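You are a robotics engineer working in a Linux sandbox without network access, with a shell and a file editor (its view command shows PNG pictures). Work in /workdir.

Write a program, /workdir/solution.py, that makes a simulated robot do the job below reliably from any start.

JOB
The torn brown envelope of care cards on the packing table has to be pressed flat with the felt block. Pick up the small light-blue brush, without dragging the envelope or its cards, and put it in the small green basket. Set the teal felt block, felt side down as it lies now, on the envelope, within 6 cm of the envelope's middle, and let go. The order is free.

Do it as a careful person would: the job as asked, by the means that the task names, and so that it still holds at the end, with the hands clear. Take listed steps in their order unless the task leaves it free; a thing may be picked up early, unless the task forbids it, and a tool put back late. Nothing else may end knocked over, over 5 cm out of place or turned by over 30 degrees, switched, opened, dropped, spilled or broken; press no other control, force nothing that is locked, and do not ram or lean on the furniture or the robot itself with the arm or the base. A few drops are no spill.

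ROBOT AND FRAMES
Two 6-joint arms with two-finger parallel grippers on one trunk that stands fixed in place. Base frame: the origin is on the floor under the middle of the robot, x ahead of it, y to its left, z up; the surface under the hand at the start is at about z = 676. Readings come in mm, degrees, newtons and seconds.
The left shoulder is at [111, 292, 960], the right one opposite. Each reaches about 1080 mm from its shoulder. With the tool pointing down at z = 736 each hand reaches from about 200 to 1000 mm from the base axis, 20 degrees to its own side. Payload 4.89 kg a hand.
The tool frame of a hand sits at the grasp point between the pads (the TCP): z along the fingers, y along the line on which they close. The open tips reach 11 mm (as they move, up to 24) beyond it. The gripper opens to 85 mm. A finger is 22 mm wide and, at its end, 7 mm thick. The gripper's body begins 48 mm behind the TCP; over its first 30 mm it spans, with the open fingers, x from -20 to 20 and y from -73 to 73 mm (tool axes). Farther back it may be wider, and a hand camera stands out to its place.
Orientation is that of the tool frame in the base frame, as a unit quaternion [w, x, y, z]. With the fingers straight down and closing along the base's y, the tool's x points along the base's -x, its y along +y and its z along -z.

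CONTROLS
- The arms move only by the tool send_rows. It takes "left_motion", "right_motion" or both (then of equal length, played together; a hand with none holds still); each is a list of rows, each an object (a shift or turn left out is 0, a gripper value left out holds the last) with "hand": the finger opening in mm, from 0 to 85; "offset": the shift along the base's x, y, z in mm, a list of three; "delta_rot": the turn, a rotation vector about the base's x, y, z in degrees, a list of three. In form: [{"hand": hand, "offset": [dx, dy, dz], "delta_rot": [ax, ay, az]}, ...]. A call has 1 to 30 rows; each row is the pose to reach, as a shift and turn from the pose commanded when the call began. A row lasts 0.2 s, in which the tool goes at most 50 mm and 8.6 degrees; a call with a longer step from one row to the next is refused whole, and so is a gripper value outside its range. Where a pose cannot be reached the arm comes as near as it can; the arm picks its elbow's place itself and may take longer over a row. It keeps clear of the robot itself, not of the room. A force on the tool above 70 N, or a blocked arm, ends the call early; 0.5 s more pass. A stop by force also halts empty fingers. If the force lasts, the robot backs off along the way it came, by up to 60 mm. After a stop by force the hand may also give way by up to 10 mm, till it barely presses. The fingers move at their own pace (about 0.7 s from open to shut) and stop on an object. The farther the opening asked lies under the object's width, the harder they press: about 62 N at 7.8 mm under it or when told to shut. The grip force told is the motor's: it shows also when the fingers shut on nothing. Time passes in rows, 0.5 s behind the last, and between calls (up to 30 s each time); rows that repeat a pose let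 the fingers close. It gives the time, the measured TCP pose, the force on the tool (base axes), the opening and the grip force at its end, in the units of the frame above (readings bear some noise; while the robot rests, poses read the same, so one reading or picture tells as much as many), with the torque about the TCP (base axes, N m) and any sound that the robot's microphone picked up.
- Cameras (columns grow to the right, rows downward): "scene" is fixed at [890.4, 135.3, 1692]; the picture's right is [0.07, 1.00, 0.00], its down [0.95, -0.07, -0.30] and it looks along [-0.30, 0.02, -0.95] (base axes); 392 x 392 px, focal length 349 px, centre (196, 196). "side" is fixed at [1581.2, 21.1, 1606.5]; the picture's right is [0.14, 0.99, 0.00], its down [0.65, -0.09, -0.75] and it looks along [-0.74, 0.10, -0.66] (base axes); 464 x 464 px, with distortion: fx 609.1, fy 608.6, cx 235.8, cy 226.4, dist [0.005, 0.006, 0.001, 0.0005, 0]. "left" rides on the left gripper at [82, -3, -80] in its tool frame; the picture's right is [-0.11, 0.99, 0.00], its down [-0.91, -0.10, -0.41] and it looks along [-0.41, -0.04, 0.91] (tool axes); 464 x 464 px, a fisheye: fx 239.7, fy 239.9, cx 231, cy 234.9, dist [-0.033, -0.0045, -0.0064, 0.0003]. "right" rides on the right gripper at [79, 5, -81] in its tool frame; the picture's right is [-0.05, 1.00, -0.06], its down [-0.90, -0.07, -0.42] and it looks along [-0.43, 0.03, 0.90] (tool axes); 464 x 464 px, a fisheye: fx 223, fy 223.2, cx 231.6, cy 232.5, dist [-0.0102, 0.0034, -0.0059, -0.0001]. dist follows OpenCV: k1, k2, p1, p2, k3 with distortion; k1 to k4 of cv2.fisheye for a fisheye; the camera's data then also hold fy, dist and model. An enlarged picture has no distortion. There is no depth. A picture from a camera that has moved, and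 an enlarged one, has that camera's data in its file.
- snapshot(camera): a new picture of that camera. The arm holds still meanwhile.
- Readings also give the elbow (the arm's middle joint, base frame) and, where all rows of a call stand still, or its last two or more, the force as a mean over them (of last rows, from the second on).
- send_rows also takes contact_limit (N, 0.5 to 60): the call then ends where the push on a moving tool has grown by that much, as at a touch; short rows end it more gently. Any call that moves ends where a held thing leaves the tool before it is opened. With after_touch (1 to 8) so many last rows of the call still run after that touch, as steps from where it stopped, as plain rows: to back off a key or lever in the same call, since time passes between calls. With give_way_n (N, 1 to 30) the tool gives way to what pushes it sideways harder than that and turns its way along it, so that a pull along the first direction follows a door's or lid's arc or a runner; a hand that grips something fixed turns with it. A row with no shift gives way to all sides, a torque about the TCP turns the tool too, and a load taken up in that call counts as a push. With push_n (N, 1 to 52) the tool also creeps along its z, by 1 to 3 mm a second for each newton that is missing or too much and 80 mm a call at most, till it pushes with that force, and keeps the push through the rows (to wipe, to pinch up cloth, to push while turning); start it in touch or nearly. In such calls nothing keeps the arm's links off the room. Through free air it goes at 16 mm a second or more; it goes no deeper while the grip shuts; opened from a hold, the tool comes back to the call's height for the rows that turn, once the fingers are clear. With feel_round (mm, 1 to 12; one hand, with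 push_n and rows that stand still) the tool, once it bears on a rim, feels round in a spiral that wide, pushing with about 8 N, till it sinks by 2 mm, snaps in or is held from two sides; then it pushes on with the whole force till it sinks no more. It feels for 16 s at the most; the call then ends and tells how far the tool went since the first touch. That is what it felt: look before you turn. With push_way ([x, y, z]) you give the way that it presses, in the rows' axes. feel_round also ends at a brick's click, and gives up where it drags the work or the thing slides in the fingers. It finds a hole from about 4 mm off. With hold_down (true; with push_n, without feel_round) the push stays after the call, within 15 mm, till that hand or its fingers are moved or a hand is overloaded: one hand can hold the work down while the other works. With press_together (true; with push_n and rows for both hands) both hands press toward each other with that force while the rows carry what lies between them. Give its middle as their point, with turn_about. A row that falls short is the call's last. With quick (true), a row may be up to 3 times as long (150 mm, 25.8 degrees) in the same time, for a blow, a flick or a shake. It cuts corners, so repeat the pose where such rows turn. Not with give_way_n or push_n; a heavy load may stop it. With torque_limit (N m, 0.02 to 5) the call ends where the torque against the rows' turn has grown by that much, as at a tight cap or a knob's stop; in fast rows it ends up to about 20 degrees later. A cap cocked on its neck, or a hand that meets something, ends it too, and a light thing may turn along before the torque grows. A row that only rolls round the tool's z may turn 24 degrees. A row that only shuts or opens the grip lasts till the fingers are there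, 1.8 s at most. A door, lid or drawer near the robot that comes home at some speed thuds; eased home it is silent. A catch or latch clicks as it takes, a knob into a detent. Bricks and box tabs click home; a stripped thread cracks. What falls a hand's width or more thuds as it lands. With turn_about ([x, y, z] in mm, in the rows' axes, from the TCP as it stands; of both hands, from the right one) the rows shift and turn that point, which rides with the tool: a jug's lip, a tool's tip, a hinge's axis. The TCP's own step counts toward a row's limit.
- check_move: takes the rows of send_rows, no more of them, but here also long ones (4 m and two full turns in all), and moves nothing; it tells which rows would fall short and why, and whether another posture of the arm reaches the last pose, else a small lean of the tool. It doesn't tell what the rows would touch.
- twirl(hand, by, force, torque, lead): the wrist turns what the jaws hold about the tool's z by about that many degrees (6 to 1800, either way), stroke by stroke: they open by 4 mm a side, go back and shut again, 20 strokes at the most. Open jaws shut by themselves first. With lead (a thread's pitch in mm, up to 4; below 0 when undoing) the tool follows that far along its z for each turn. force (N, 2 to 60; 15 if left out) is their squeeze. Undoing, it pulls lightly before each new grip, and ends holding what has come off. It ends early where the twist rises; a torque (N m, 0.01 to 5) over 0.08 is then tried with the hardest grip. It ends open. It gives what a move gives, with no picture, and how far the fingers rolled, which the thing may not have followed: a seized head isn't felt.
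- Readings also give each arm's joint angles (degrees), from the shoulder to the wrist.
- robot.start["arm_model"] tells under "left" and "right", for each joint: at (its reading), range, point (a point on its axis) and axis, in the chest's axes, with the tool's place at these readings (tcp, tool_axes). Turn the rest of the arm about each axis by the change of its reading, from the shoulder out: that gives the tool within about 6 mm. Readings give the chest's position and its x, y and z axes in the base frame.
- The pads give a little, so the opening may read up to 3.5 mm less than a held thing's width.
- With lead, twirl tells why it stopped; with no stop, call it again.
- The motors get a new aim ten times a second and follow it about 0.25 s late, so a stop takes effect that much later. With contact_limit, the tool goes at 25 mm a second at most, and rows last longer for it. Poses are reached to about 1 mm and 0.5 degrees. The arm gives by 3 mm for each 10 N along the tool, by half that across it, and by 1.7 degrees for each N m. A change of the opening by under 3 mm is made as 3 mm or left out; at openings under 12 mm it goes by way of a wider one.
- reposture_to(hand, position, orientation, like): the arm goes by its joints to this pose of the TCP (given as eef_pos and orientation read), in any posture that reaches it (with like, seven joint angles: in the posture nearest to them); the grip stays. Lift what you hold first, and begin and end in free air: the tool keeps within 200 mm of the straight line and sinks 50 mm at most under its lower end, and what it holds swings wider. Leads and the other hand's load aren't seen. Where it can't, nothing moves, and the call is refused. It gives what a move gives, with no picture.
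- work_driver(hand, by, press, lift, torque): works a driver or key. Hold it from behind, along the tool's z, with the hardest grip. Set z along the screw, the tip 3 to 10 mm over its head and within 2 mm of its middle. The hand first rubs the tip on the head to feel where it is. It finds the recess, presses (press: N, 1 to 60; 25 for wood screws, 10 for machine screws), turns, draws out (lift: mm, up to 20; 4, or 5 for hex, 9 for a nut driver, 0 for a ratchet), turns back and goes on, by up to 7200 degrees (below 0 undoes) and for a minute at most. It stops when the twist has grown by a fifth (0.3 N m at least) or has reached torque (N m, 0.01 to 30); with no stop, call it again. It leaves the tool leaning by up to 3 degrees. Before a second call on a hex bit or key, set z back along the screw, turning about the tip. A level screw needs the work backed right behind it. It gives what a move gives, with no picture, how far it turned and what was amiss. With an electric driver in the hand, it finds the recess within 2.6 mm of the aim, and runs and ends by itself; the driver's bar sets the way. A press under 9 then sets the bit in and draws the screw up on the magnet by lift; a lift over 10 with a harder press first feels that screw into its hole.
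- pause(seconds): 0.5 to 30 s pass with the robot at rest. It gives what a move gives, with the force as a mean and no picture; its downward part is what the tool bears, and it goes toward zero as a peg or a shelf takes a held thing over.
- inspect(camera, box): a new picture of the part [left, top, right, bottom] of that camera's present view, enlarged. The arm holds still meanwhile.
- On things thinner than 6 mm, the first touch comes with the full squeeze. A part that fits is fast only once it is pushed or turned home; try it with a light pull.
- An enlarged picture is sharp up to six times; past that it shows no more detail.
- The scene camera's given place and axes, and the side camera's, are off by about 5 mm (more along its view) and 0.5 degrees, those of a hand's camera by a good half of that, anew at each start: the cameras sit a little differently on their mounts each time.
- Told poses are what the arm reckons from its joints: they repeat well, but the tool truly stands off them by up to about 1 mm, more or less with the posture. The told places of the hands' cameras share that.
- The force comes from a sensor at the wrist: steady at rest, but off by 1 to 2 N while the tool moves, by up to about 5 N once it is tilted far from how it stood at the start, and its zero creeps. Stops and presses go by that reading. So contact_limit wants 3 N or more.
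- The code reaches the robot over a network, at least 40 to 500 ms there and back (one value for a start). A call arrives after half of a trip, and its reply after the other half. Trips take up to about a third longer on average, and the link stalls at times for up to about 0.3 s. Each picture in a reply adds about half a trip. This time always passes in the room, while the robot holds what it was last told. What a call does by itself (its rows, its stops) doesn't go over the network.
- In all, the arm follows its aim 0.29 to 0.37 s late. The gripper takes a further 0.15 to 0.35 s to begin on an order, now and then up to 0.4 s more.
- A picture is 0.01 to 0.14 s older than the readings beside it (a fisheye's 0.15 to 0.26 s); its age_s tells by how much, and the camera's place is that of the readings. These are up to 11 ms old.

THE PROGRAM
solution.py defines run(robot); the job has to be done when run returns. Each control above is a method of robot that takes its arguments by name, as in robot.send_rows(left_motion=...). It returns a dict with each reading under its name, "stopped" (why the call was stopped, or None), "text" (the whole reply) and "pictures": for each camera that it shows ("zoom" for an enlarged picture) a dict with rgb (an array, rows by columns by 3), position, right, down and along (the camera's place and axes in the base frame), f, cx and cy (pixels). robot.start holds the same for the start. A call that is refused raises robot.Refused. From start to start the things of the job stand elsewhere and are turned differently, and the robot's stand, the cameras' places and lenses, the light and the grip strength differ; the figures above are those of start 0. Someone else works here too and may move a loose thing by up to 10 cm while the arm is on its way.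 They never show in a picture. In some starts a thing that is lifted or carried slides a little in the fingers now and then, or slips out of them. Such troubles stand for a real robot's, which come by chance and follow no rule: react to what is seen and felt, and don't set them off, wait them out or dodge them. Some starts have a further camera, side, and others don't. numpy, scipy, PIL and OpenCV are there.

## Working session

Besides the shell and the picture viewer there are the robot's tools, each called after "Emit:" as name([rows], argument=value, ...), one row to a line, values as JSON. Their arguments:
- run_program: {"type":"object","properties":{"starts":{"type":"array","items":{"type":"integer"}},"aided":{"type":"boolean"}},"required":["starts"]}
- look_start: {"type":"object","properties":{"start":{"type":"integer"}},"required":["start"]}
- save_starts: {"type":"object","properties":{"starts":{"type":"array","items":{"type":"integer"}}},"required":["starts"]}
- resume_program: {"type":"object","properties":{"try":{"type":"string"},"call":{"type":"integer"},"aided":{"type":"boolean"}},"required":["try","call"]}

Start 0 reads:
t: 0.0
left_eef_pos: [565.8, 476.2, 948.1]
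left_orientation: [0.0, 0.0, 1.0, 0.0]
left_ft_force: [0.0, 0.0, 0.0]
left_moment: [0.0, 0.0, 0.0]
left_grip_width: 85.1
left_grasp_force: 0.1
left_joint angles: [-21.6, 6.6, 0.0, 112.7, 119.3, 90.0, -21.6]
left_elbow: [108.1, 432.0, 1381.9]
right_eef_pos: [544.0, -133.8, 977.3]
right_orientation: [0.0, -0.001, 1.0, 0.001]
right_ft_force: [0.0, 0.0, 0.0]
right_moment: [0.0, 0.0, 0.0]
right_grip_width: 85.1
right_grasp_force: 0.1
right_joint angles: [16.8, 11.7, 0.0, 101.8, 113.6, 89.9, 16.7]
right_elbow: [140.9, -387.9, 1376.0]
chest position: [-0.1, -0.0, 960.1]
chest axes: [[1.0, 0.0, 0.0], [0.0, 1.0, 0.0], [0.0, 0.0, 1.0]]
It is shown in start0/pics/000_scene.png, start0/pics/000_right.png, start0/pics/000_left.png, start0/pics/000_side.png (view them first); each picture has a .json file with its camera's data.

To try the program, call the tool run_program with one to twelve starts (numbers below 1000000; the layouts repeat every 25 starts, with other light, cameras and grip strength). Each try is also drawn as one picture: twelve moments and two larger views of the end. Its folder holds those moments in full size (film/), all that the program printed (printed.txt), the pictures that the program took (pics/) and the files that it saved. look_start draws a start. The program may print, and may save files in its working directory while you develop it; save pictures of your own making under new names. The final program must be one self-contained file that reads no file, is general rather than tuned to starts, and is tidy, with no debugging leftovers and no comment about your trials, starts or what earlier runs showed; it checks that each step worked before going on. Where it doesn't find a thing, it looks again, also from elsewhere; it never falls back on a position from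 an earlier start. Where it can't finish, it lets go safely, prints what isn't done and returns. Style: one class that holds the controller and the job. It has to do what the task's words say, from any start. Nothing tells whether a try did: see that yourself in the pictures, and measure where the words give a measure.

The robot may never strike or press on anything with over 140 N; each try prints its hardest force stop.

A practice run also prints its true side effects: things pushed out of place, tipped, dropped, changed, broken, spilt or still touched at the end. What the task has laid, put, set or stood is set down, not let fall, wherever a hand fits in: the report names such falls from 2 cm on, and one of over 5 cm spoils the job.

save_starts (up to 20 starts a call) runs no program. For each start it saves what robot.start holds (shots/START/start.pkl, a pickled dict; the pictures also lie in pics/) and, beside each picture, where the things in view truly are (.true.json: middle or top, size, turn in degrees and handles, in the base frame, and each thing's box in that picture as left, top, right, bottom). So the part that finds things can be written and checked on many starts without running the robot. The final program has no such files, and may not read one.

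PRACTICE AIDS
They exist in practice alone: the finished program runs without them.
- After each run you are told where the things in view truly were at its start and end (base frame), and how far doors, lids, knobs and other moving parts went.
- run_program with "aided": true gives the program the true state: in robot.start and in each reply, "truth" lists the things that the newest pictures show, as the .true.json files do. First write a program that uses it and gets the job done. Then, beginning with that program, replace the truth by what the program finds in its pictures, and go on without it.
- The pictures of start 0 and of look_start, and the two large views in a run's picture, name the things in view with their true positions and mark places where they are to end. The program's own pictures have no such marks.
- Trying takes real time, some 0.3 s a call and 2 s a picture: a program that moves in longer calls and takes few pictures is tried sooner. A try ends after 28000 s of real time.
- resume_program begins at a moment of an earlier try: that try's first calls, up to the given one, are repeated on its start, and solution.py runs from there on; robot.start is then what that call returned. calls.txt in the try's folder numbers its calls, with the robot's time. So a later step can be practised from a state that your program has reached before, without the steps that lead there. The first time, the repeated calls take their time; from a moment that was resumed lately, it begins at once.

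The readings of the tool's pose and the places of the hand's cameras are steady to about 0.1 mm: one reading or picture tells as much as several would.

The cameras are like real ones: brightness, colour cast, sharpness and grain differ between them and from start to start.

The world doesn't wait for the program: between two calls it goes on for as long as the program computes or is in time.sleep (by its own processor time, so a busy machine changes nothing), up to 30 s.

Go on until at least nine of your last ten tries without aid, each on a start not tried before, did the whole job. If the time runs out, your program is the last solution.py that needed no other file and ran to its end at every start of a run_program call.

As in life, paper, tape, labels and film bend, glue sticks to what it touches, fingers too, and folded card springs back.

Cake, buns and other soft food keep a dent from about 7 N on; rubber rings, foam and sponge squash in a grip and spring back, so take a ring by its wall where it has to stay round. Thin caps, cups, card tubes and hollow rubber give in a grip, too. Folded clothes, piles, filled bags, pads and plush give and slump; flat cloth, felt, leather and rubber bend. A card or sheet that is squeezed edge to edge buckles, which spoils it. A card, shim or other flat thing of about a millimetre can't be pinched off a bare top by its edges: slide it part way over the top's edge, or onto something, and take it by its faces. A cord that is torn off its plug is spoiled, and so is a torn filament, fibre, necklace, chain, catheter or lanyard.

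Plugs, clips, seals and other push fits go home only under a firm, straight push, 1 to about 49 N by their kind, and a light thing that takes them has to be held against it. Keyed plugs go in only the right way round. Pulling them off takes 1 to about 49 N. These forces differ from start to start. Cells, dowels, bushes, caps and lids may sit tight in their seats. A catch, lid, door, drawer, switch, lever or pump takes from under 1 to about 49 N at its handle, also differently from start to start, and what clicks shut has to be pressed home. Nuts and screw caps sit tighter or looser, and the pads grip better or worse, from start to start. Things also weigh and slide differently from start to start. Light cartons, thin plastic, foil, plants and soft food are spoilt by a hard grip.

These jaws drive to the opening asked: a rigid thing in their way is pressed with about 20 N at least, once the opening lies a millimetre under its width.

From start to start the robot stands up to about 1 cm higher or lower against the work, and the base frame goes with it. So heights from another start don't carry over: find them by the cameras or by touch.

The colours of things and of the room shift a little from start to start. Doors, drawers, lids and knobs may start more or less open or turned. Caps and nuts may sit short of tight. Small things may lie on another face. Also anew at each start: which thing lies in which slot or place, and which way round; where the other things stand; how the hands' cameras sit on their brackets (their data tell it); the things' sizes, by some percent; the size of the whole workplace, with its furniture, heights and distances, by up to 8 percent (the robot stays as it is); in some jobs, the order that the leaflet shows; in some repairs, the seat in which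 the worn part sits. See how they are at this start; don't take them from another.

```bash
cd /workdir; ls -laR . | head -50; cat start0/pics/*.json
```

```text
.:
total 16
drwxr-xr-x  4 agent agent 4096 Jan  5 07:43 .
drwxr-xr-x 22 root  root  4096 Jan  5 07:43 ..
drwxr-xr-x  2 agent agent 4096 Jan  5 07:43 pics
drwxr-xr-x  3 agent agent 4096 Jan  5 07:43 start0

./pics:
total 8
drwxr-xr-x 2 agent agent 4096 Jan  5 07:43 .
drwxr-xr-x 4 agent agent 4096 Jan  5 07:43 ..

./start0:
total 12
drwxr-xr-x 3 agent agent 4096 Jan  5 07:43 .
drwxr-xr-x 4 agent agent 4096 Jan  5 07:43 ..
drwxr-xr-x 2 agent agent 4096 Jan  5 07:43 pics

./start0/pics:
total 1176
drwxr-xr-x 2 agent agent   4096 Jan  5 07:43 .
drwxr-xr-x 3 agent agent   4096 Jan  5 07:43 ..
-rw-r--r-- 1 agent agent    272 Jan  1  1970 000_left.json
-rw-r--r-- 1 agent agent 276478 Jan  1  1970 000_left.png
-rw-r--r-- 1 agent agent    272 Jan  1  1970 000_right.json
-rw-r--r-- 1 agent agent 309191 Jan  1  1970 000_right.png
-rw-r--r-- 1 agent agent    193 Jan  1  1970 000_scene.json
-rw-r--r-- 1 agent agent 253151 Jan  1  1970 000_scene.png
-rw-r--r-- 1 agent agent    267 Jan  1  1970 000_side.json
-rw-r--r-- 1 agent agent 334977 Jan  1  1970 000_side.png
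{"position": [484.9, 472.1, 1029.1], "right": [0.1106, 0.9939, 0.0026], "down": [0.9066, -0.102, 0.4095], "along": [0.4073, -0.043, -0.9123], "f": 239.7, "cx": 231.0, "cy": 234.9, "fy": 239.9, "dist": [-0.033, -0.0045, -0.0064, 0.0003], "model": "fisheye", "age_s": 0.246}{"position": [464.8, -129.0, 1059.3], "right": [0.046, 0.9971, 0.0605], "down": [0.9035, -0.0673, 0.4234], "along": [0.4262, 0.0352, -0.904], "f": 223.0, "cx": 231.6, "cy": 232.5, "fy": 223.2, "dist": [-0.0102, 0.0034, -0.0059, -0.0001], "model": "fisheye", "age_s": 0.22}{"position": [890.4, 135.3, 1692.0], "right": [0.0743, 0.9972, 0.0], "down": [0.952, -0.0709, -0.2978], "along": [-0.297, 0.0221, -0.9546], "f": 349.2, "cx": 196.0, "cy": 196.0, "age_s": 0.043}{"position": [1581.2, 21.1, 1606.5], "right": [0.1363, 0.9907, 0.0], "down": [0.6543, -0.09, -0.7508], "along": [-0.7438, 0.1024, -0.6605], "f": 609.1, "cx": 235.8, "cy": 226.4, "fy": 608.6, "dist": [0.005, 0.006, 0.001, 0.0005, 0], "model": "radial", "age_s": 0.036}
```

View /workdir/start0/pics/000_scene.png

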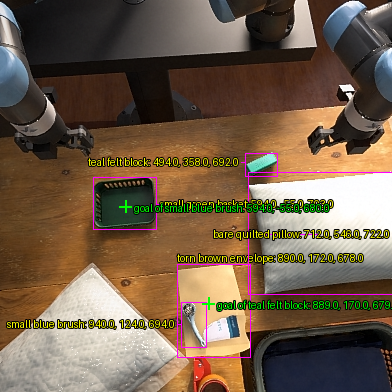

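View /workdir/start0/pics/000_right.png

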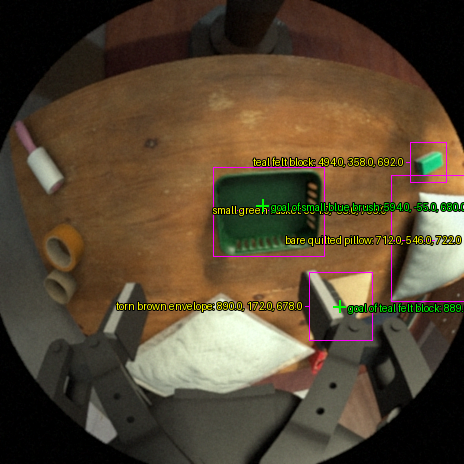

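View /workdir/start0/pics/000_left.png

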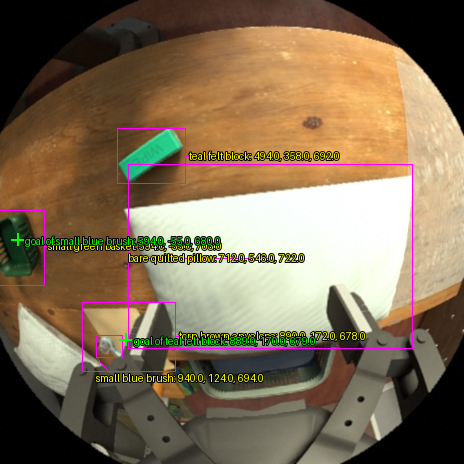

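View /workdir/start0/pics/000_side.png

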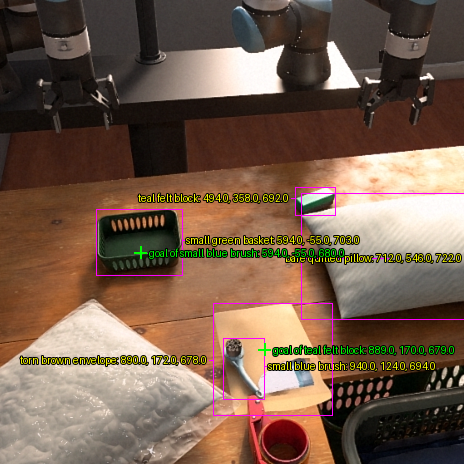

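Emit:
save_starts(starts=[0,1,2,3,4,5,6,7,8,9,10,11,12,13,14])

```text
shots/0: start.pkl, pics/000_scene.true.json, pics/000_right.true.json, pics/000_left.true.json, pics/000_side.true.json
shots/1: start.pkl, pics/000_scene.true.json, pics/000_right.true.json, pics/000_left.true.json, pics/000_side.true.json
shots/2: start.pkl, pics/000_scene.true.json, pics/000_right.true.json, pics/000_left.true.json, pics/000_side.true.json
shots/3: start.pkl, pics/000_scene.true.json, pics/000_right.true.json, pics/000_left.true.json, pics/000_side.true.json
shots/4: start.pkl, pics/000_scene.true.json, pics/000_right.true.json, pics/000_left.true.json, pics/000_side.true.json
shots/5: start.pkl, pics/000_scene.true.json, pics/000_right.true.json, pics/000_left.true.json, pics/000_side.true.json
shots/6: start.pkl, pics/000_scene.true.json, pics/000_right.true.json, pics/000_left.true.json, pics/000_side.true.json
shots/7: start.pkl, pics/000_scene.true.json, pics/000_right.true.json, pics/000_left.true.json, pics/000_side.true.json
shots/8: start.pkl, pics/000_scene.true.json, pics/000_right.true.json, pics/000_left.true.json, pics/000_side.true.json
shots/9: start.pkl, pics/000_scene.true.json, pics/000_right.true.json, pics/000_left.true.json, pics/000_side.true.json
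shots/10: start.pkl, pics/000_scene.true.json, pics/000_right.true.json, pics/000_left.true.json, pics/000_side.true.json
shots/11: start.pkl, pics/000_scene.true.json, pics/000_right.true.json, pics/000_left.true.json, pics/000_side.true.json
shots/12: start.pkl, pics/000_scene.true.json, pics/000_right.true.json, pics/000_left.true.json, pics/000_side.true.json
shots/13: start.pkl, pics/000_scene.true.json, pics/000_right.true.json, pics/000_left.true.json, pics/000_side.true.json
shots/14: start.pkl, pics/000_scene.true.json, pics/000_right.true.json, pics/000_left.true.json, pics/000_side.true.json
```

```bash
cd /workdir; ls shots/0 shots/0/pics; cat shots/0/pics/000_scene.true.json; echo; python3 -c "
import pickle
d=pickle.load(open('shots/0/start.pkl','rb'))
for k,v in d.items():
    if k=='pictures':
        for c,p in v.items(): print(c,{a:(b if a!='rgb' else b.shape) for a,b in p.items()})
    else: print(k,v)
"; nproc; free -g; python3 -c "import cv2,scipy,numpy;print(cv2.__version__,scipy.__version__,numpy.__version__)"; pip list 2>/dev/null
```

```text
shots/0:
pics
start.pkl

shots/0/pics:
000_left.json
000_left.png
000_left.true.json
000_right.json
000_right.png
000_right.true.json
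000_scene.json
000_scene.png
000_scene.true.json
000_side.json
000_side.png
000_side.true.json
{"time_s": 0.0, "things": [{"name": "small blue brush", "centre": [940.0, 124.0, 694.0], "size": [123.0, 39.0, 39.0], "yaw": 21.0, "tilt": 1, "foot_top_z": [673.0, 715.0], "box": [181, 302, 206, 347]}, {"name": "small green basket", "top": [594.0, -55.0, 680.0], "size": [144.0, 108.0], "yaw": 92.0}, {"name": "teal felt block", "centre": [494.0, 358.0, 692.0], "size": [93.0, 34.0, 32.0], "yaw": -68.0, "tilt": 0, "foot_top_z": [676.0, 708.0], "box": [245, 153, 277, 176]}, {"name": "torn brown envelope", "centre": [890.0, 172.0, 678.0], "corners": [[785.0, 240.0, 677.0], [791.0, 82.0, 676.0], [1020.0, 95.0, 676.0], [1009.0, 266.0, 676.0]], "top_z": 683.0, "box": [177, 264, 250, 357]}, {"name": "bare quilted pillow", "centre": [712.0, 546.0, 722.0], "corners": [[566.0, 774.0, 714.0], [574.0, 313.0, 714.0], [859.0, 318.0, 719.0], [851.0, 779.0, 720.0]], "top_z": 790.0, "box": [248, 172, 392, 294]}, {"name": "small green basket", "centre": [594.0, -55.0, 703.0], "size": [171.0, 135.0, 54.0], "yaw": 92.0, "tilt": 0, "foot_top_z": [676.0, 730.0], "box": [93, 177, 156, 229]}]}
stopped None
text t: 0.0
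left_eef_pos: [565.8, 476.2, 948.1]
left_orientation: [0.0, 0.0, 1.0, 0.0]
left_ft_force: [0.0, 0.0, 0.0]
left_moment: [0.0, 0.0, 0.0]
left_grip_width: 85.1
left_grasp_force: 0.1
left_joint angles: [-21.6, 6.6, 0.0, 112.7, 119.3, 90.0, -21.6]
left_elbow: [108.1, 432.0, 1381.9]
right_eef_pos: [544.0, -133.8, 977.3]
right_orientation: [0.0, -0.001, 1.0, 0.001]
right_ft_force: [0.0, 0.0, 0.0]
right_moment: [0.0, 0.0, 0.0]
right_grip_width: 85.1
right_grasp_force: 0.1
right_joint angles: [16.8, 11.7, 0.0, 101.8, 113.6, 89.9, 16.7]
right_elbow: [140.9, -387.9, 1376.0]
chest position: [-0.1, -0.0, 960.1]
chest axes: [[1.0, 0.0, 0.0], [0.0, 1.0, 0.0], [0.0, 0.0, 1.0]]
t 0.0
left_eef_pos [565.8, 476.2, 948.1]
left_orientation [0.0, 0.0, 1.0, 0.0]
left_ft_force [0.0, 0.0, 0.0]
left_moment [0.0, 0.0, 0.0]
left_grip_width 85.1
left_grasp_force 0.1
left_joint angles [-21.6, 6.6, 0.0, 112.7, 119.3, 90.0, -21.6]
left_elbow [108.1, 432.0, 1381.9]
right_eef_pos [544.0, -133.8, 977.3]
right_orientation [0.0, -0.001, 1.0, 0.001]
right_ft_force [0.0, 0.0, 0.0]
right_moment [0.0, 0.0, 0.0]
right_grip_width 85.1
right_grasp_force 0.1
right_joint angles [16.8, 11.7, 0.0, 101.8, 113.6, 89.9, 16.7]
right_elbow [140.9, -387.9, 1376.0]
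chest position [-0.1, -0.0, 960.1]
chest axes [[1.0, 0.0, 0.0], [0.0, 1.0, 0.0], [0.0, 0.0, 1.0]]
scene {'position': array([ 890.4,  135.3, 1692. ]), 'right': array([0.0743, 0.9972, 0.    ]), 'down': array([ 0.952 , -0.0709, -0.2978]), 'along': array([-0.297 ,  0.0221, -0.9546]), 'f': 349.2, 'cx': 196.0, 'cy': 196.0, 'age_s': 0.043, 'rgb': (392, 392, 3)}
right {'position': array([ 464.8, -129. , 1059.3]), 'right': array([0.046 , 0.9971, 0.0605]), 'down': array([ 0.9035, -0.0673,  0.4234]), 'along': array([ 0.4262,  0.0352, -0.904 ]), 'f': 223.0, 'cx': 231.6, 'cy': 232.5, 'fy': 223.2, 'dist': array([-0.0102,  0.0034, -0.0059, -0.0001]), 'model': 'fisheye', 'age_s': 0.22, 'rgb': (464, 464, 3)}
left {'position': array([ 484.9,  472.1, 1029.1]), 'right': array([0.1106, 0.9939, 0.0026]), 'down': array([ 0.9066, -0.102 ,  0.4095]), 'along': array([ 0.4073, -0.043 , -0.9123]), 'f': 239.7, 'cx': 231.0, 'cy': 234.9, 'fy': 239.9, 'dist': array([-0.033 , -0.0045, -0.0064,  0.0003]), 'model': 'fisheye', 'age_s': 0.246, 'rgb': (464, 464, 3)}
side {'position': array([1581.2,   21.1, 1606.5]), 'right': array([0.1363, 0.9907, 0.    ]), 'down': array([ 0.6543, -0.09  , -0.7508]), 'along': array([-0.7438,  0.1024, -0.6605]), 'f': 609.1, 'cx': 235.8, 'cy': 226.4, 'fy': 608.6, 'dist': array([0.005 , 0.006 , 0.001 , 0.0005, 0.    ]), 'model': 'radial', 'age_s': 0.036, 'rgb': (464, 464, 3)}
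arm_model {'left': {'at': [-21.61, 6.63, 0.0, 112.69, 119.3, 90.0, -21.6], 'range': [[-170.0, 170.0], [-95.0, 112.0], [0.0, 0.0], [2.0, 164.0], [-66.0, 273.0], [-170.0, 170.0], [-175.0, 175.0]], 'point': [[60.0, 420.0, 0.0], [110.8, 291.7, 0.0], [110.8, 291.7, 0.0], [108.2, 431.6, 422.2], [426.0, 557.4, 230.2], [472.7, 439.3, 230.2], [565.7, 476.1, 130.2]], 'axis': [[0.0, 0.0, -1.0], [-0.3682, 0.9297, 0.0], [0.0, 0.0, 0.0], [-0.3682, 0.9297, 0.0], [0.3682, -0.9297, 0.0], [0.9297, 0.3682, -0.0002], [0.0002, 0.0001, 1.0]], 'slides': [False, False, False, False, False, False, False], 'tcp': [565.7, 476.1, -11.8], 'tool_axes': [[-1.0, -0.0002, 0.0002], [-0.0002, 1.0, -0.0001], [-0.0002, -0.0001, -1.0]]}, 'right': {'at': [16.79, 11.75, 0.0, 101.83, 113.64, 89.94, 16.72], 'range': [[-170.0, 170.0], [-95.0, 112.0], [0.0, 0.0], [2.0, 164.0], [-66.0, 273.0], [-170.0, 170.0], [-175.0, 175.0]], 'point': [[60.0, -420.0, 0.0], [20.1, -287.9, 0.0], [20.1, -287.9, 0.0], [140.8, -388.3, 416.1], [484.8, -284.5, 259.3], [448.1, -162.9, 259.3], [543.9, -133.9, 159.4]], 'axis': [[0.0, 0.0, 1.0], [-0.2889, 0.9574, 0.0], [0.0, 0.0, 0.0], [-0.2889, 0.9574, 0.0], [0.2889, -0.9574, 0.0], [-0.9574, -0.2889, -0.001], [0.0007, 0.0012, -1.0]], 'slides': [False, False, False, False, False, False, False], 'tcp': [544.0, -133.8, 17.3], 'tool_axes': [[-1.0, -0.0012, -0.0007], [-0.0012, 1.0, 0.0012], [0.0007, 0.0012, -1.0]]}}
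2
               total        used        free      shared  buff/cache   available
Mem:               3           0           3           0           0           3
Swap:              0           0           0
4.12.0 1.16.1 2.3.5
```

```bash
cd /workdir; cat > mont.py <<'E'
import pickle,sys,numpy as np,cv2
def mont(ims,cols,out,scale=1):
    h=max(i.shape[0] for i in ims);w=max(i.shape[1] for i in ims)
    rows=(len(ims)+cols-1)//cols
    M=np.zeros((rows*h,cols*w,3),np.uint8)
    for k,i in enumerate(ims):
        if i.ndim==2: i=np.dstack([i]*3)
        M[k//cols*h:k//cols*h+i.shape[0],k%cols*w:k%cols*w+i.shape[1]]=i
    if scale!=1: M=cv2.resize(M,None,fx=scale,fy=scale,interpolation=cv2.INTER_CUBIC if scale>1 else cv2.INTER_AREA)
    cv2.imwrite(out,M[:,:,::-1])
if __name__=='__main__':
    cam=sys.argv[1];ims=[]
    for s in sys.argv[3:]:
        d=pickle.load(open(f'shots/{s}/start.pkl','rb'))
        if cam not in d['pictures']: continue
        im=d['pictures'][cam]['rgb'].copy()
        cv2.putText(im,s,(5,20),0,0.7,(255,255,0),2);ims.append(im)
    mont(ims,4,sys.argv[2])
E
python3 mont.py scene pics/m_scene.png 0 1 2 3 4 5 6 7 8 9 10 11 12 13 14;python3 mont.py side pics/m_side.png 0 1 2 3 4 5 6 7 8 9 10 11
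```

```text
(no output)
```

View /workdir/pics/m_scene.png

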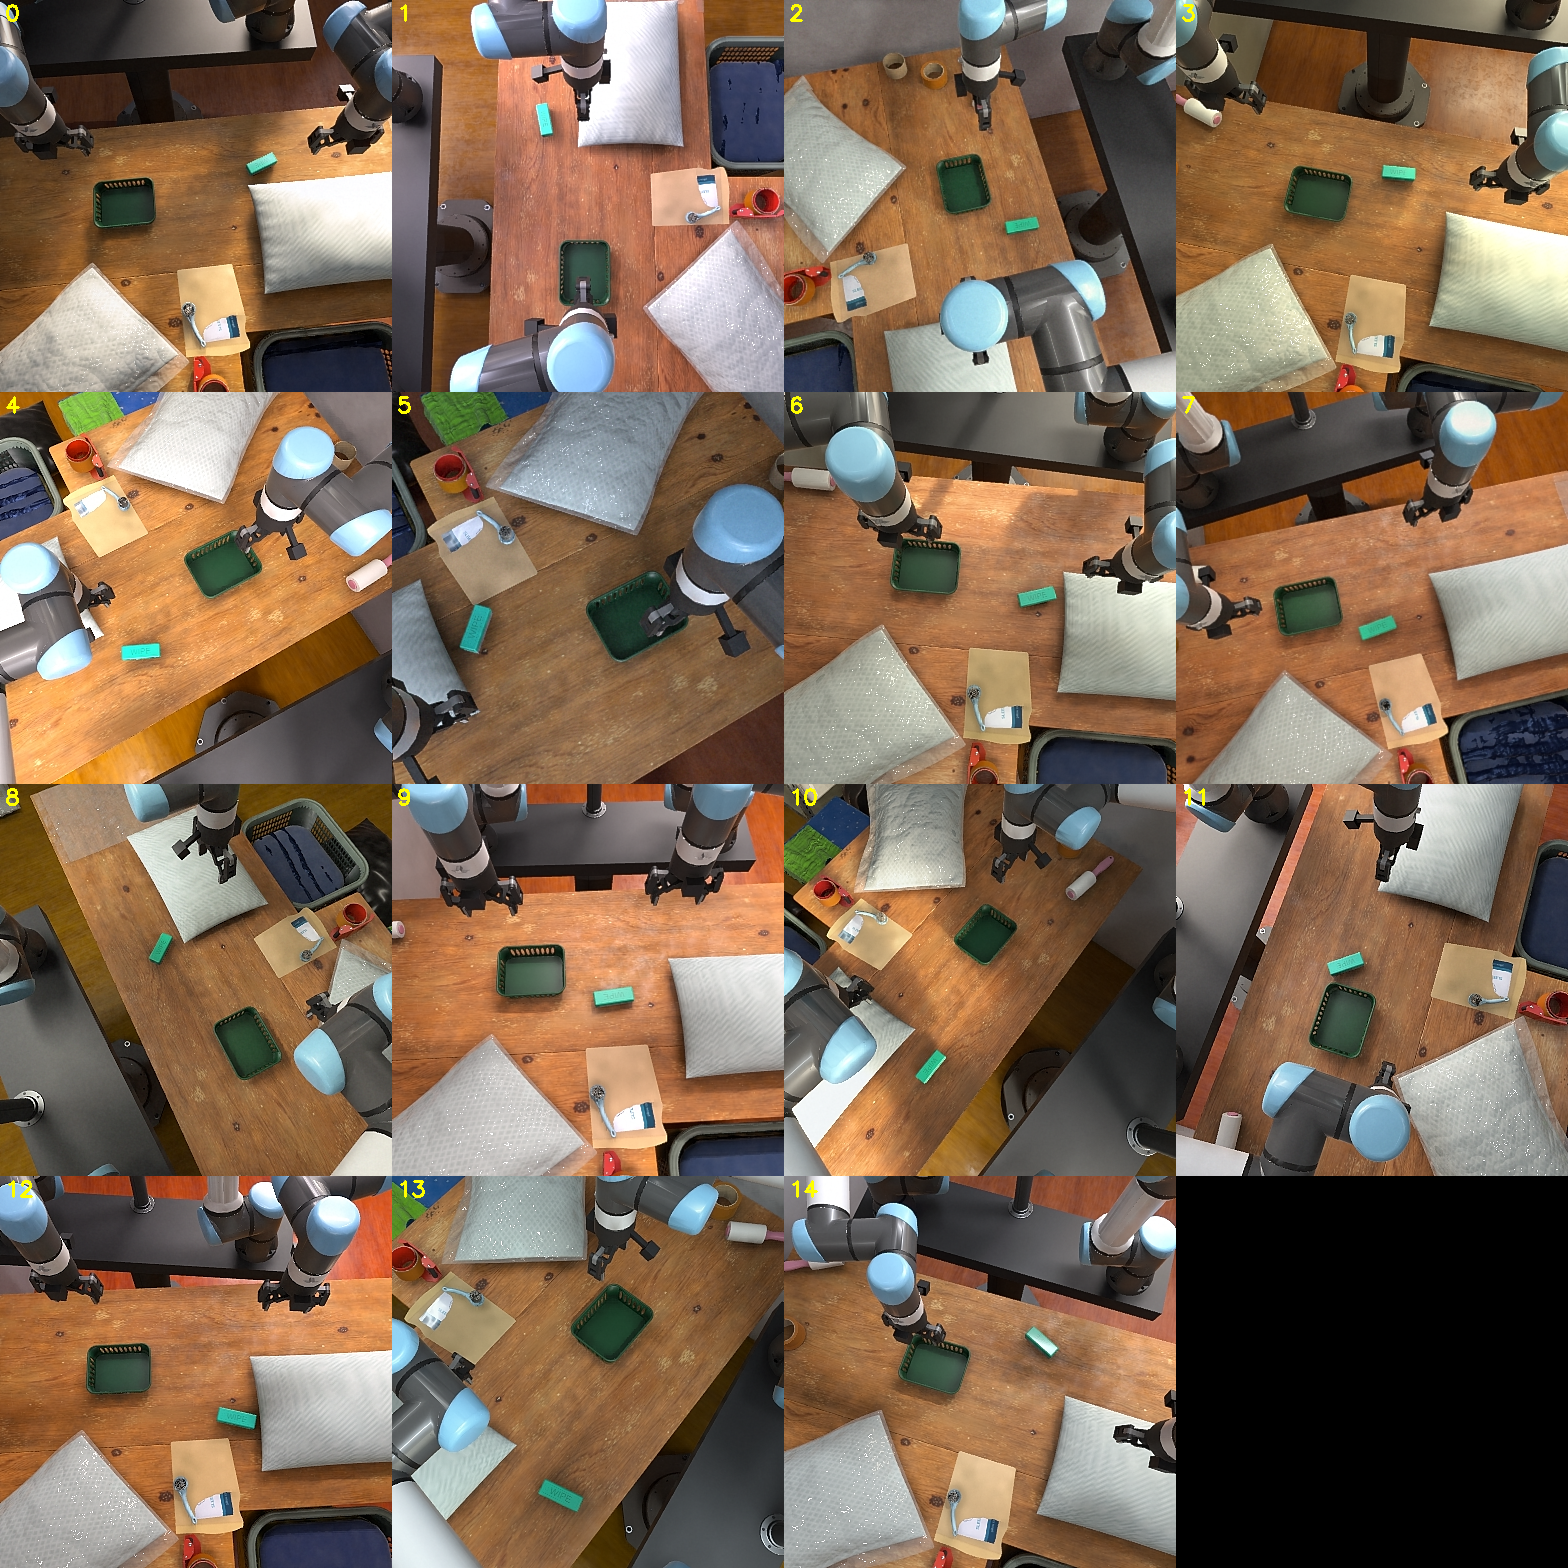

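View /workdir/pics/m_side.png

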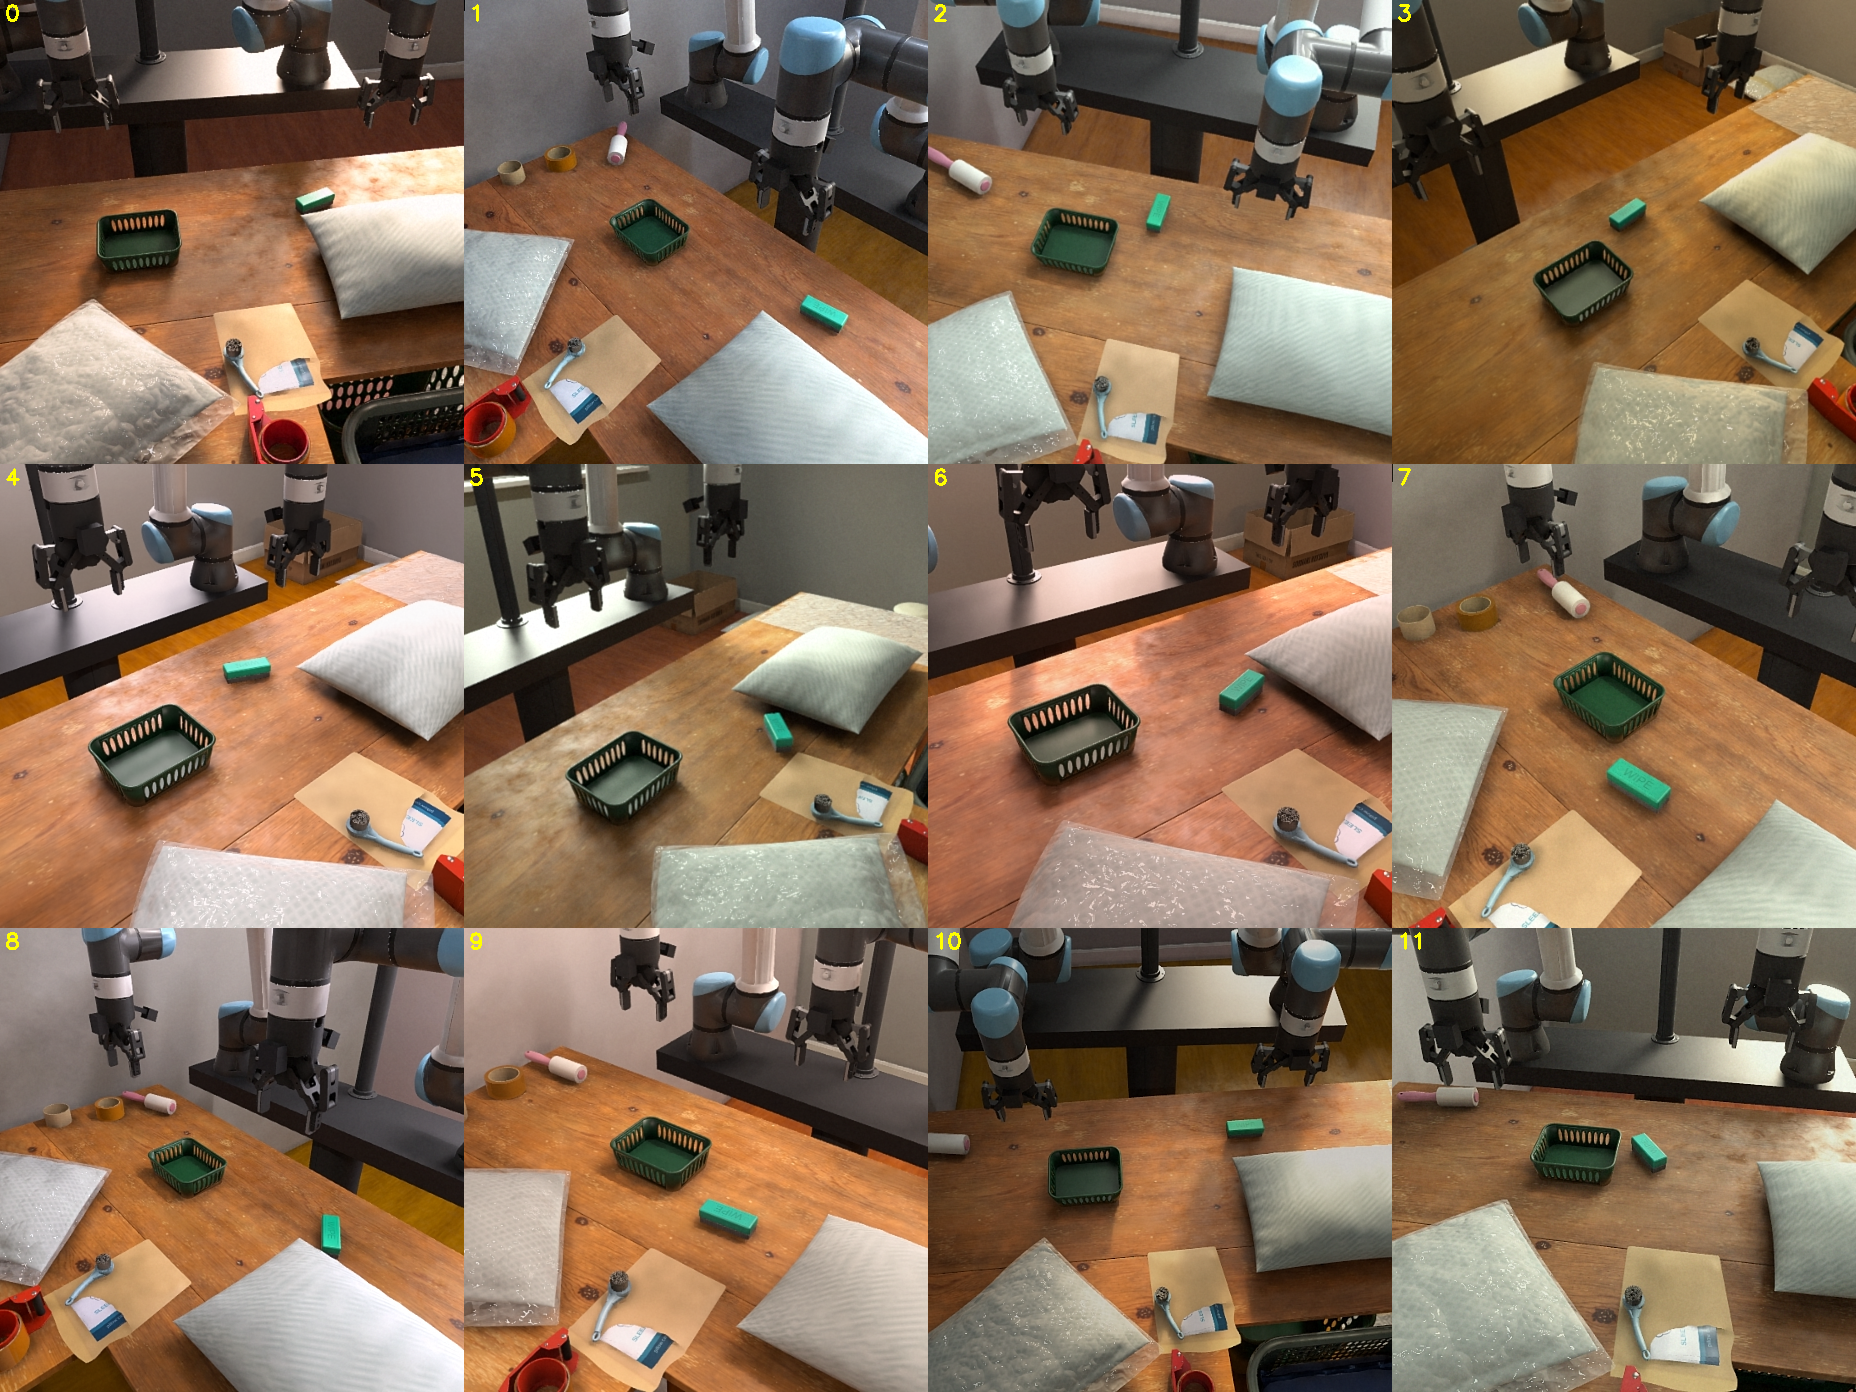

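```bash
cd /workdir; cat > tt.py <<'E'
import json,glob,pickle,sys
for s in sys.argv[1:]:
    T={}
    for f in glob.glob(f'shots/{s}/pics/*.true.json'):
        for t in json.load(open(f))['things']:
            t.pop('box',None)
            T[t['name']+('T' if 'top' in t else '')]=t
    d=pickle.load(open(f'shots/{s}/start.pkl','rb'))
    print('==',s,list(d['pictures']),d['left_eef_pos'],d['right_eef_pos'],d['chest position'],d['left_orientation'],d['right_orientation'])
    for k in sorted(T):
        t=T[k];t.pop('name');print('   ',k,*[f'{a}={b}' for a,b in t.items()])
E
python3 tt.py $(seq 0 14) | sed 's/\.0//g'
```

```text
== 0 ['scene', 'right', 'left', 'side'] [565.8, 476.2, 948.1] [544, -133.8, 977.3] [-0.1, -0, 960.1] [0, 0, 1, 0] [0, -001, 1, 001]
    bare quilted pillow centre=[712, 546, 722] corners=[[566, 774, 714], [574, 313, 714], [859, 318, 719], [851, 779, 720]] top_z=790
    small blue brush centre=[940, 124, 694] size=[123, 39, 39] yaw=21 tilt=1 foot_top_z=[673, 715]
    small green basket centre=[594, -55, 703] size=[171, 135, 54] yaw=92 tilt=0 foot_top_z=[676, 730]
    small green basketT top=[594, -55, 680] size=[144, 108] yaw=92
    teal felt block centre=[494, 358, 692] size=[93, 34, 32] yaw=-68 tilt=0 foot_top_z=[676, 708]
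    torn brown envelope centre=[890, 172, 678] corners=[[785, 240, 677], [791, 82, 676], [1020, 95, 676], [1009, 266, 676]] top_z=683
== 1 ['scene', 'right', 'left', 'side'] [599, 311.2, 1041] [591.6, -143.6, 1072.7] [0.1, 0.2, 960] [0, 001, 1, 0] [001, -001, 1, -001]
    bare quilted pillow centre=[744, 519, 744] corners=[[607, 760, 736], [590, 288, 736], [882, 277, 742], [899, 750, 742]] top_z=814
    small blue brush centre=[956, 74, 714] size=[116, 36, 36] yaw=18 tilt=1 foot_top_z=[694, 733]
    small green basket centre=[592, -90, 725] size=[178, 141, 56] yaw=89 tilt=0 foot_top_z=[697, 753]
    small green basketT top=[592, -90, 701] size=[150, 113] yaw=89
    teal felt block centre=[478, 375, 713] size=[100, 37, 33] yaw=-80 tilt=0 foot_top_z=[697, 729]
    torn brown envelope centre=[907, 126, 698] corners=[[802, 202, 697], [800, 39, 697], [1036, 41, 697], [1033, 216, 696]] top_z=704
== 2 ['scene', 'right', 'left', 'side'] [634.5, 318.5, 1050.9] [542, -142.4, 1038.1] [0, -0, 960] [0, 0, 1, 0] [0, 0, 1, 0]
    bare quilted pillow centre=[710, 533, 744] corners=[[556, 764, 735], [574, 292, 735], [865, 303, 741], [847, 775, 742]] top_z=813
    lint roller centre=[467, -481, 722] size=[218, 52, 52] yaw=72 tilt=0 foot_top_z=[696, 748] handles=[[449, -535, 722]]
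    small blue brush centre=[954, 106, 714] size=[124, 39, 39] yaw=23 tilt=1 foot_top_z=[693, 735]
    small green basket centre=[603, -85, 724] size=[178, 140, 56] yaw=93 tilt=0 foot_top_z=[696, 752]
    small green basketT top=[603, -85, 701] size=[150, 112] yaw=93
    teal felt block centre=[450, 72, 713] size=[100, 37, 34] yaw=0 tilt=0 foot_top_z=[696, 730]
    torn brown envelope centre=[902, 154, 698] corners=[[792, 222, 697], [801, 60, 696], [1036, 78, 696], [1021, 253, 696]] top_z=704
== 3 ['scene', 'right', 'left', 'side'] [675.1, 314.1, 954.6] [590.2, -268.7, 1005.9] [-0, 0, 960] [0, 0, 1, 0] [002, 0, 1, 0]
    bare quilted pillow centre=[854, 474, 725] corners=[[726, 711, 717], [700, 254, 717], [983, 238, 722], [1008, 695, 723]] top_z=793
    lint roller centre=[473, -562, 704] size=[210, 50, 50] yaw=70 tilt=0 foot_top_z=[679, 729] handles=[[454, -613, 704]]
    small blue brush centre=[1049, 39, 695] size=[106, 33, 33] yaw=17 tilt=1 foot_top_z=[677, 713]
    small green basket centre=[694, -112, 706] size=[170, 134, 54] yaw=87 tilt=0 foot_top_z=[679, 733]
    small green basketT top=[694, -112, 684] size=[143, 107] yaw=87
    teal felt block centre=[594, 102, 696] size=[97, 36, 33] yaw=93 tilt=0 foot_top_z=[679, 713]
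    torn brown envelope centre=[1003, 90, 681] corners=[[904, 166, 680], [898, 9, 680], [1127, 5, 679], [1128, 175, 679]] top_z=687
== 4 ['scene', 'right', 'left', 'side'] [578.1, 259.4, 1041.8] [537.6, -157.9, 1107] [-0, -0.1, 959.8] [0, 0, 1, 0] [0, 0, 1, 0]
    bare quilted pillow centre=[733, 553, 817] corners=[[565, 806, 808], [582, 290, 808], [901, 300, 816], [884, 816, 817]] top_z=893
    small blue brush centre=[996, 84, 784] size=[130, 41, 41] yaw=22 tilt=1 foot_top_z=[762, 806]
    small green basket centre=[612, -122, 796] size=[197, 156, 62] yaw=93 tilt=0 foot_top_z=[765, 827]
    small green basketT top=[612, -122, 770] size=[166, 124] yaw=93
    teal felt block centre=[484, 207, 782] size=[110, 40, 35] yaw=-111 tilt=0 foot_top_z=[765, 800]
    torn brown envelope centre=[940, 137, 767] corners=[[820, 212, 765], [829, 35, 765], [1087, 53, 765], [1071, 244, 765]] top_z=773
== 5 ['scene', 'right', 'left', 'side'] [536.6, 161.7, 1046.8] [511.5, -229.1, 1032] [0, 0, 960] [0, 0, 1, 0] [0, 0, 1, 0]
    bare quilted pillow centre=[754, 377, 748] corners=[[615, 620, 740], [599, 144, 740], [893, 135, 746], [909, 611, 747]] top_z=819
    small blue brush centre=[968, -70, 719] size=[124, 39, 39] yaw=19 tilt=1 foot_top_z=[698, 740]
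    small green basket centre=[602, -237, 729] size=[181, 143, 57] yaw=89 tilt=0 foot_top_z=[700, 758]
    small green basketT top=[602, -237, 705] size=[153, 115] yaw=89
    teal felt block centre=[755, 73, 719] size=[100, 37, 37] yaw=-44 tilt=0 foot_top_z=[700, 737]
    torn brown envelope centre=[919, -18, 702] corners=[[813, 58, 701], [811, -106, 701], [1049, -104, 700], [1046, 73, 700]] top_z=708
== 6 ['scene', 'right', 'left', 'side'] [558.2, 316.2, 1055.7] [548.1, -119.3, 1132.6] [-0.1, -0.1, 959.9] [0, 0, 1, 0] [001, 0, 1, 001]
    bare quilted pillow centre=[659, 533, 804] corners=[[493, 780, 795], [512, 274, 795], [825, 286, 803], [806, 792, 803]] top_z=879
    small blue brush centre=[921, 74, 772] size=[131, 41, 41] yaw=23 tilt=1 foot_top_z=[750, 794]
    small green basket centre=[544, -131, 782] size=[189, 149, 60] yaw=93 tilt=0 foot_top_z=[753, 812]
    small green basketT top=[544, -131, 758] size=[159, 119] yaw=93
    teal felt block centre=[584, 200, 772] size=[108, 40, 40] yaw=111 tilt=0 foot_top_z=[753, 792]
    torn brown envelope centre=[864, 125, 755] corners=[[746, 198, 754], [757, 24, 753], [1009, 44, 753], [992, 232, 753]] top_z=761
== 7 ['scene', 'right', 'left', 'side'] [522.8, 202.4, 1099] [596.7, -302, 1046.4] [-0.2, 0.1, 960] [0, 0, 1, 0] [0, 0, 1, 0]
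    lint roller centre=[322, -575, 766] size=[238, 56, 56] yaw=73 tilt=0 foot_top_z=[738, 795] handles=[[304, -634, 766]]
    small blue brush centre=[972, -28, 757] size=[124, 39, 39] yaw=14 tilt=1 foot_top_z=[736, 778]
    small green basket centre=[569, -172, 769] size=[196, 154, 62] yaw=84 tilt=0 foot_top_z=[738, 800]
    small green basketT top=[569, -172, 743] size=[165, 123] yaw=84
    teal felt block centre=[701, 14, 757] size=[117, 43, 37] yaw=92 tilt=0 foot_top_z=[738, 775]
    torn brown envelope centre=[925, 31, 740] corners=[[820, 122, 739], [803, -52, 739], [1056, -71, 738], [1068, 117, 738]] top_z=747
== 8 ['scene', 'right', 'left', 'side'] [603.9, 234.5, 1058.9] [611.4, -219.1, 1010.9] [-0, 0.1, 960] [0, 0, 1, 0] [0, 0, 1, -001]
    bare quilted pillow centre=[681, 454, 745] corners=[[553, 698, 737], [519, 231, 737], [808, 210, 743], [842, 678, 743]] top_z=814
    quilted pillow centre=[947, -361, 748] corners=[[684, -258, 741], [961, -654, 736], [1219, -453, 742], [926, -59, 741]] top_z=822
    small blue brush centre=[873, 6, 715] size=[118, 37, 37] yaw=16 tilt=1 foot_top_z=[695, 736]
    small green basket centre=[507, -144, 726] size=[178, 140, 56] yaw=87 tilt=0 foot_top_z=[698, 754]
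    small green basketT top=[507, -144, 702] size=[150, 112] yaw=87
    teal felt block centre=[437, 255, 714] size=[103, 38, 33] yaw=35 tilt=0 foot_top_z=[698, 731]
    torn brown envelope centre=[828, 59, 700] corners=[[727, 138, 699], [718, -23, 698], [952, -30, 698], [956, 144, 698]] top_z=706
== 9 ['scene', 'right', 'left', 'side'] [540, 150.5, 1135.8] [564, -241, 1148.7] [0.1, 0.1, 960.2] [0, 0, 1, 0] [0, 0, 1, 0]
    small blue brush centre=[957, -8, 791] size=[139, 44, 44] yaw=21 tilt=1 foot_top_z=[767, 814]
    small green basket centre=[565, -207, 801] size=[194, 153, 61] yaw=91 tilt=0 foot_top_z=[770, 832]
    small green basketT top=[565, -207, 775] size=[164, 123] yaw=91
    teal felt block centre=[644, 33, 788] size=[117, 43, 35] yaw=-83 tilt=0 foot_top_z=[770, 805]
    torn brown envelope centre=[901, 46, 772] corners=[[782, 125, 771], [788, -54, 771], [1048, -42, 771], [1036, 151, 770]] top_z=779
== 10 ['scene', 'right', 'left', 'side'] [597, 251.3, 1044.6] [601.3, -288.3, 966.8] [-0, 0.1, 959.8] [0, 001, 1, 001] [0, 0, 1, 0]
    bare quilted pillow centre=[701, 433, 730] corners=[[546, 662, 722], [565, 191, 722], [856, 204, 728], [837, 674, 728]] top_z=800
    lint roller centre=[467, -606, 708] size=[214, 51, 51] yaw=84 tilt=0 foot_top_z=[683, 734] handles=[[462, -661, 708]]
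    small blue brush centre=[945, 7, 701] size=[120, 38, 38] yaw=23 tilt=1 foot_top_z=[680, 721]
    small green basket centre=[596, -184, 710] size=[175, 138, 55] yaw=93 tilt=0 foot_top_z=[683, 738]
    small green basketT top=[596, -184, 687] size=[147, 111] yaw=93
    teal felt block centre=[449, 233, 700] size=[98, 36, 35] yaw=93 tilt=0 foot_top_z=[683, 718]
    torn brown envelope centre=[893, 55, 685] corners=[[783, 122, 684], [793, -40, 683], [1027, -20, 683], [1011, 154, 683]] top_z=690
== 11 ['scene', 'right', 'left', 'side'] [526.5, 192.7, 1085.9] [650.3, -293.4, 1040.4] [0, -0.1, 959.9] [0, -001, 1, 0] [0, 0, 1, 0]
    bare quilted pillow centre=[655, 506, 799] corners=[[500, 762, 789], [496, 253, 790], [811, 250, 797], [815, 760, 798]] top_z=874
    quilted pillow centre=[1002, -359, 802] corners=[[709, -266, 795], [1038, -677, 790], [1304, -440, 795], [957, -34, 796]] top_z=882
    small blue brush centre=[896, 33, 765] size=[123, 39, 39] yaw=20 tilt=1 foot_top_z=[744, 786]
    small green basket centre=[509, -155, 776] size=[183, 145, 58] yaw=90 tilt=0 foot_top_z=[747, 805]
    small green basketT top=[509, -155, 752] size=[154, 116] yaw=90
    teal felt block centre=[464, 4, 766] size=[104, 38, 39] yaw=-143 tilt=0 foot_top_z=[747, 786]
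    torn brown envelope centre=[843, 87, 749] corners=[[728, 166, 748], [730, -9, 747], [984, 0, 747], [976, 189, 747]] top_z=755
== 12 ['scene', 'right', 'left', 'side'] [464.6, 440.9, 1111.9] [471.4, -52.8, 1108.2] [0.2, -0.1, 960.1] [0, 0, 1, 0] [0, 0, 1, 0]
    bare quilted pillow centre=[629, 686, 821] corners=[[443, 928, 811], [496, 412, 811], [816, 444, 820], [763, 961, 820]] top_z=897
    small blue brush centre=[926, 235, 788] size=[139, 44, 44] yaw=26 tilt=1 foot_top_z=[765, 812]
    small green basket centre=[556, 0, 798] size=[191, 151, 60] yaw=97 tilt=0 foot_top_z=[768, 828]
    small green basketT top=[556, 0, 773] size=[161, 121] yaw=97
    teal felt block centre=[683, 369, 788] size=[116, 43, 40] yaw=81 tilt=0 foot_top_z=[768, 808]
    torn brown envelope centre=[866, 283, 770] corners=[[741, 350, 769], [763, 173, 768], [1020, 210, 768], [990, 400, 768]] top_z=776
== 13 ['scene', 'right', 'left', 'side'] [647.8, 169, 1046.3] [552.1, -258.1, 1054.7] [-0.1, -0, 960.1] [0, -001, 1, 0] [0, 0, 1, 0]
    bare quilted pillow centre=[743, 405, 812] corners=[[619, 678, 803], [553, 171, 803], [867, 131, 811], [932, 638, 811]] top_z=887
    care card centre=[908, -21, 762] corners=[[834, 38, 761], [827, -70, 761], [982, -79, 761], [988, 29, 761]] top_z=764 own_corners=[[982, -79, 761], [988, 29, 761], [834, 38, 761], [827, -70, 761]] lies_open=1
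    small blue brush centre=[926, -96, 779] size=[131, 41, 41] yaw=13 tilt=1 foot_top_z=[757, 802]
    small green basket centre=[518, -237, 790] size=[189, 149, 60] yaw=83 tilt=0 foot_top_z=[760, 820]
    small green basketT top=[518, -237, 765] size=[159, 119] yaw=83
    teal felt block centre=[386, 204, 779] size=[104, 38, 39] yaw=-172 tilt=0 foot_top_z=[760, 799]
    torn brown envelope centre=[879, -35, 762] corners=[[774, 57, 761], [755, -118, 761], [1010, -140, 760], [1024, 49, 760]] top_z=768
== 14 ['scene', 'right', 'left', 'side'] [656.5, 444, 1110.8] [550.4, -106.2, 1039.5] [0.1, 0.1, 960] [0, 001, 1, 0] [0, 0, 1, 0]
    bare quilted pillow centre=[696, 585, 819] corners=[[535, 844, 809], [537, 325, 810], [858, 326, 818], [856, 846, 818]] top_z=895
    small blue brush centre=[947, 106, 785] size=[128, 40, 40] yaw=21 tilt=1 foot_top_z=[763, 807]
    small green basket centre=[555, -90, 796] size=[191, 151, 60] yaw=91 tilt=0 foot_top_z=[766, 826]
    small green basketT top=[555, -90, 771] size=[161, 121] yaw=91
    teal felt block centre=[376, 206, 785] size=[111, 41, 38] yaw=-116 tilt=0 foot_top_z=[766, 803]
    torn brown envelope centre=[892, 161, 768] corners=[[774, 240, 767], [778, 61, 766], [1038, 73, 766], [1027, 265, 766]] top_z=774
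```

Emit:
save_starts(starts=[15,16,17,18,19,20,21,22,23,24,25,28,53,78])

```text
shots/15: start.pkl, pics/000_scene.true.json, pics/000_right.true.json, pics/000_left.true.json, pics/000_side.true.json
shots/16: start.pkl, pics/000_scene.true.json, pics/000_right.true.json, pics/000_left.true.json, pics/000_side.true.json
shots/17: start.pkl, pics/000_scene.true.json, pics/000_right.true.json, pics/000_left.true.json, pics/000_side.true.json
shots/18: start.pkl, pics/000_scene.true.json, pics/000_right.true.json, pics/000_left.true.json, pics/000_side.true.json
shots/19: start.pkl, pics/000_scene.true.json, pics/000_right.true.json, pics/000_left.true.json, pics/000_side.true.json
shots/20: start.pkl, pics/000_scene.true.json, pics/000_right.true.json, pics/000_left.true.json, pics/000_side.true.json
shots/21: start.pkl, pics/000_scene.true.json, pics/000_right.true.json, pics/000_left.true.json, pics/000_side.true.json
shots/22: start.pkl, 
shots/23: start.pkl, pics/000_scene.true.json, pics/000_right.true.json, pics/000_left.true.json, pics/000_side.true.json
shots/24: start.pkl, pics/000_scene.true.json, pics/000_right.true.json, pics/000_left.true.json, pics/000_side.true.json
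shots/25: start.pkl, pics/000_scene.true.json, pics/000_right.true.json, pics/000_left.true.json, pics/000_side.true.json
shots/28: start.pkl, pics/000_scene.true.json, pics/000_right.true.json, pics/000_left.true.json, pics/000_side.true.json
shots/53: start.pkl, pics/000_scene.true.json, pics/000_right.true.json, pics/000_left.true.json, pics/000_side.true.json
shots/78: start.pkl, pics/000_scene.true.json, pics/000_right.true.json, pics/000_left.true.json, pics/000_side.true.json
```

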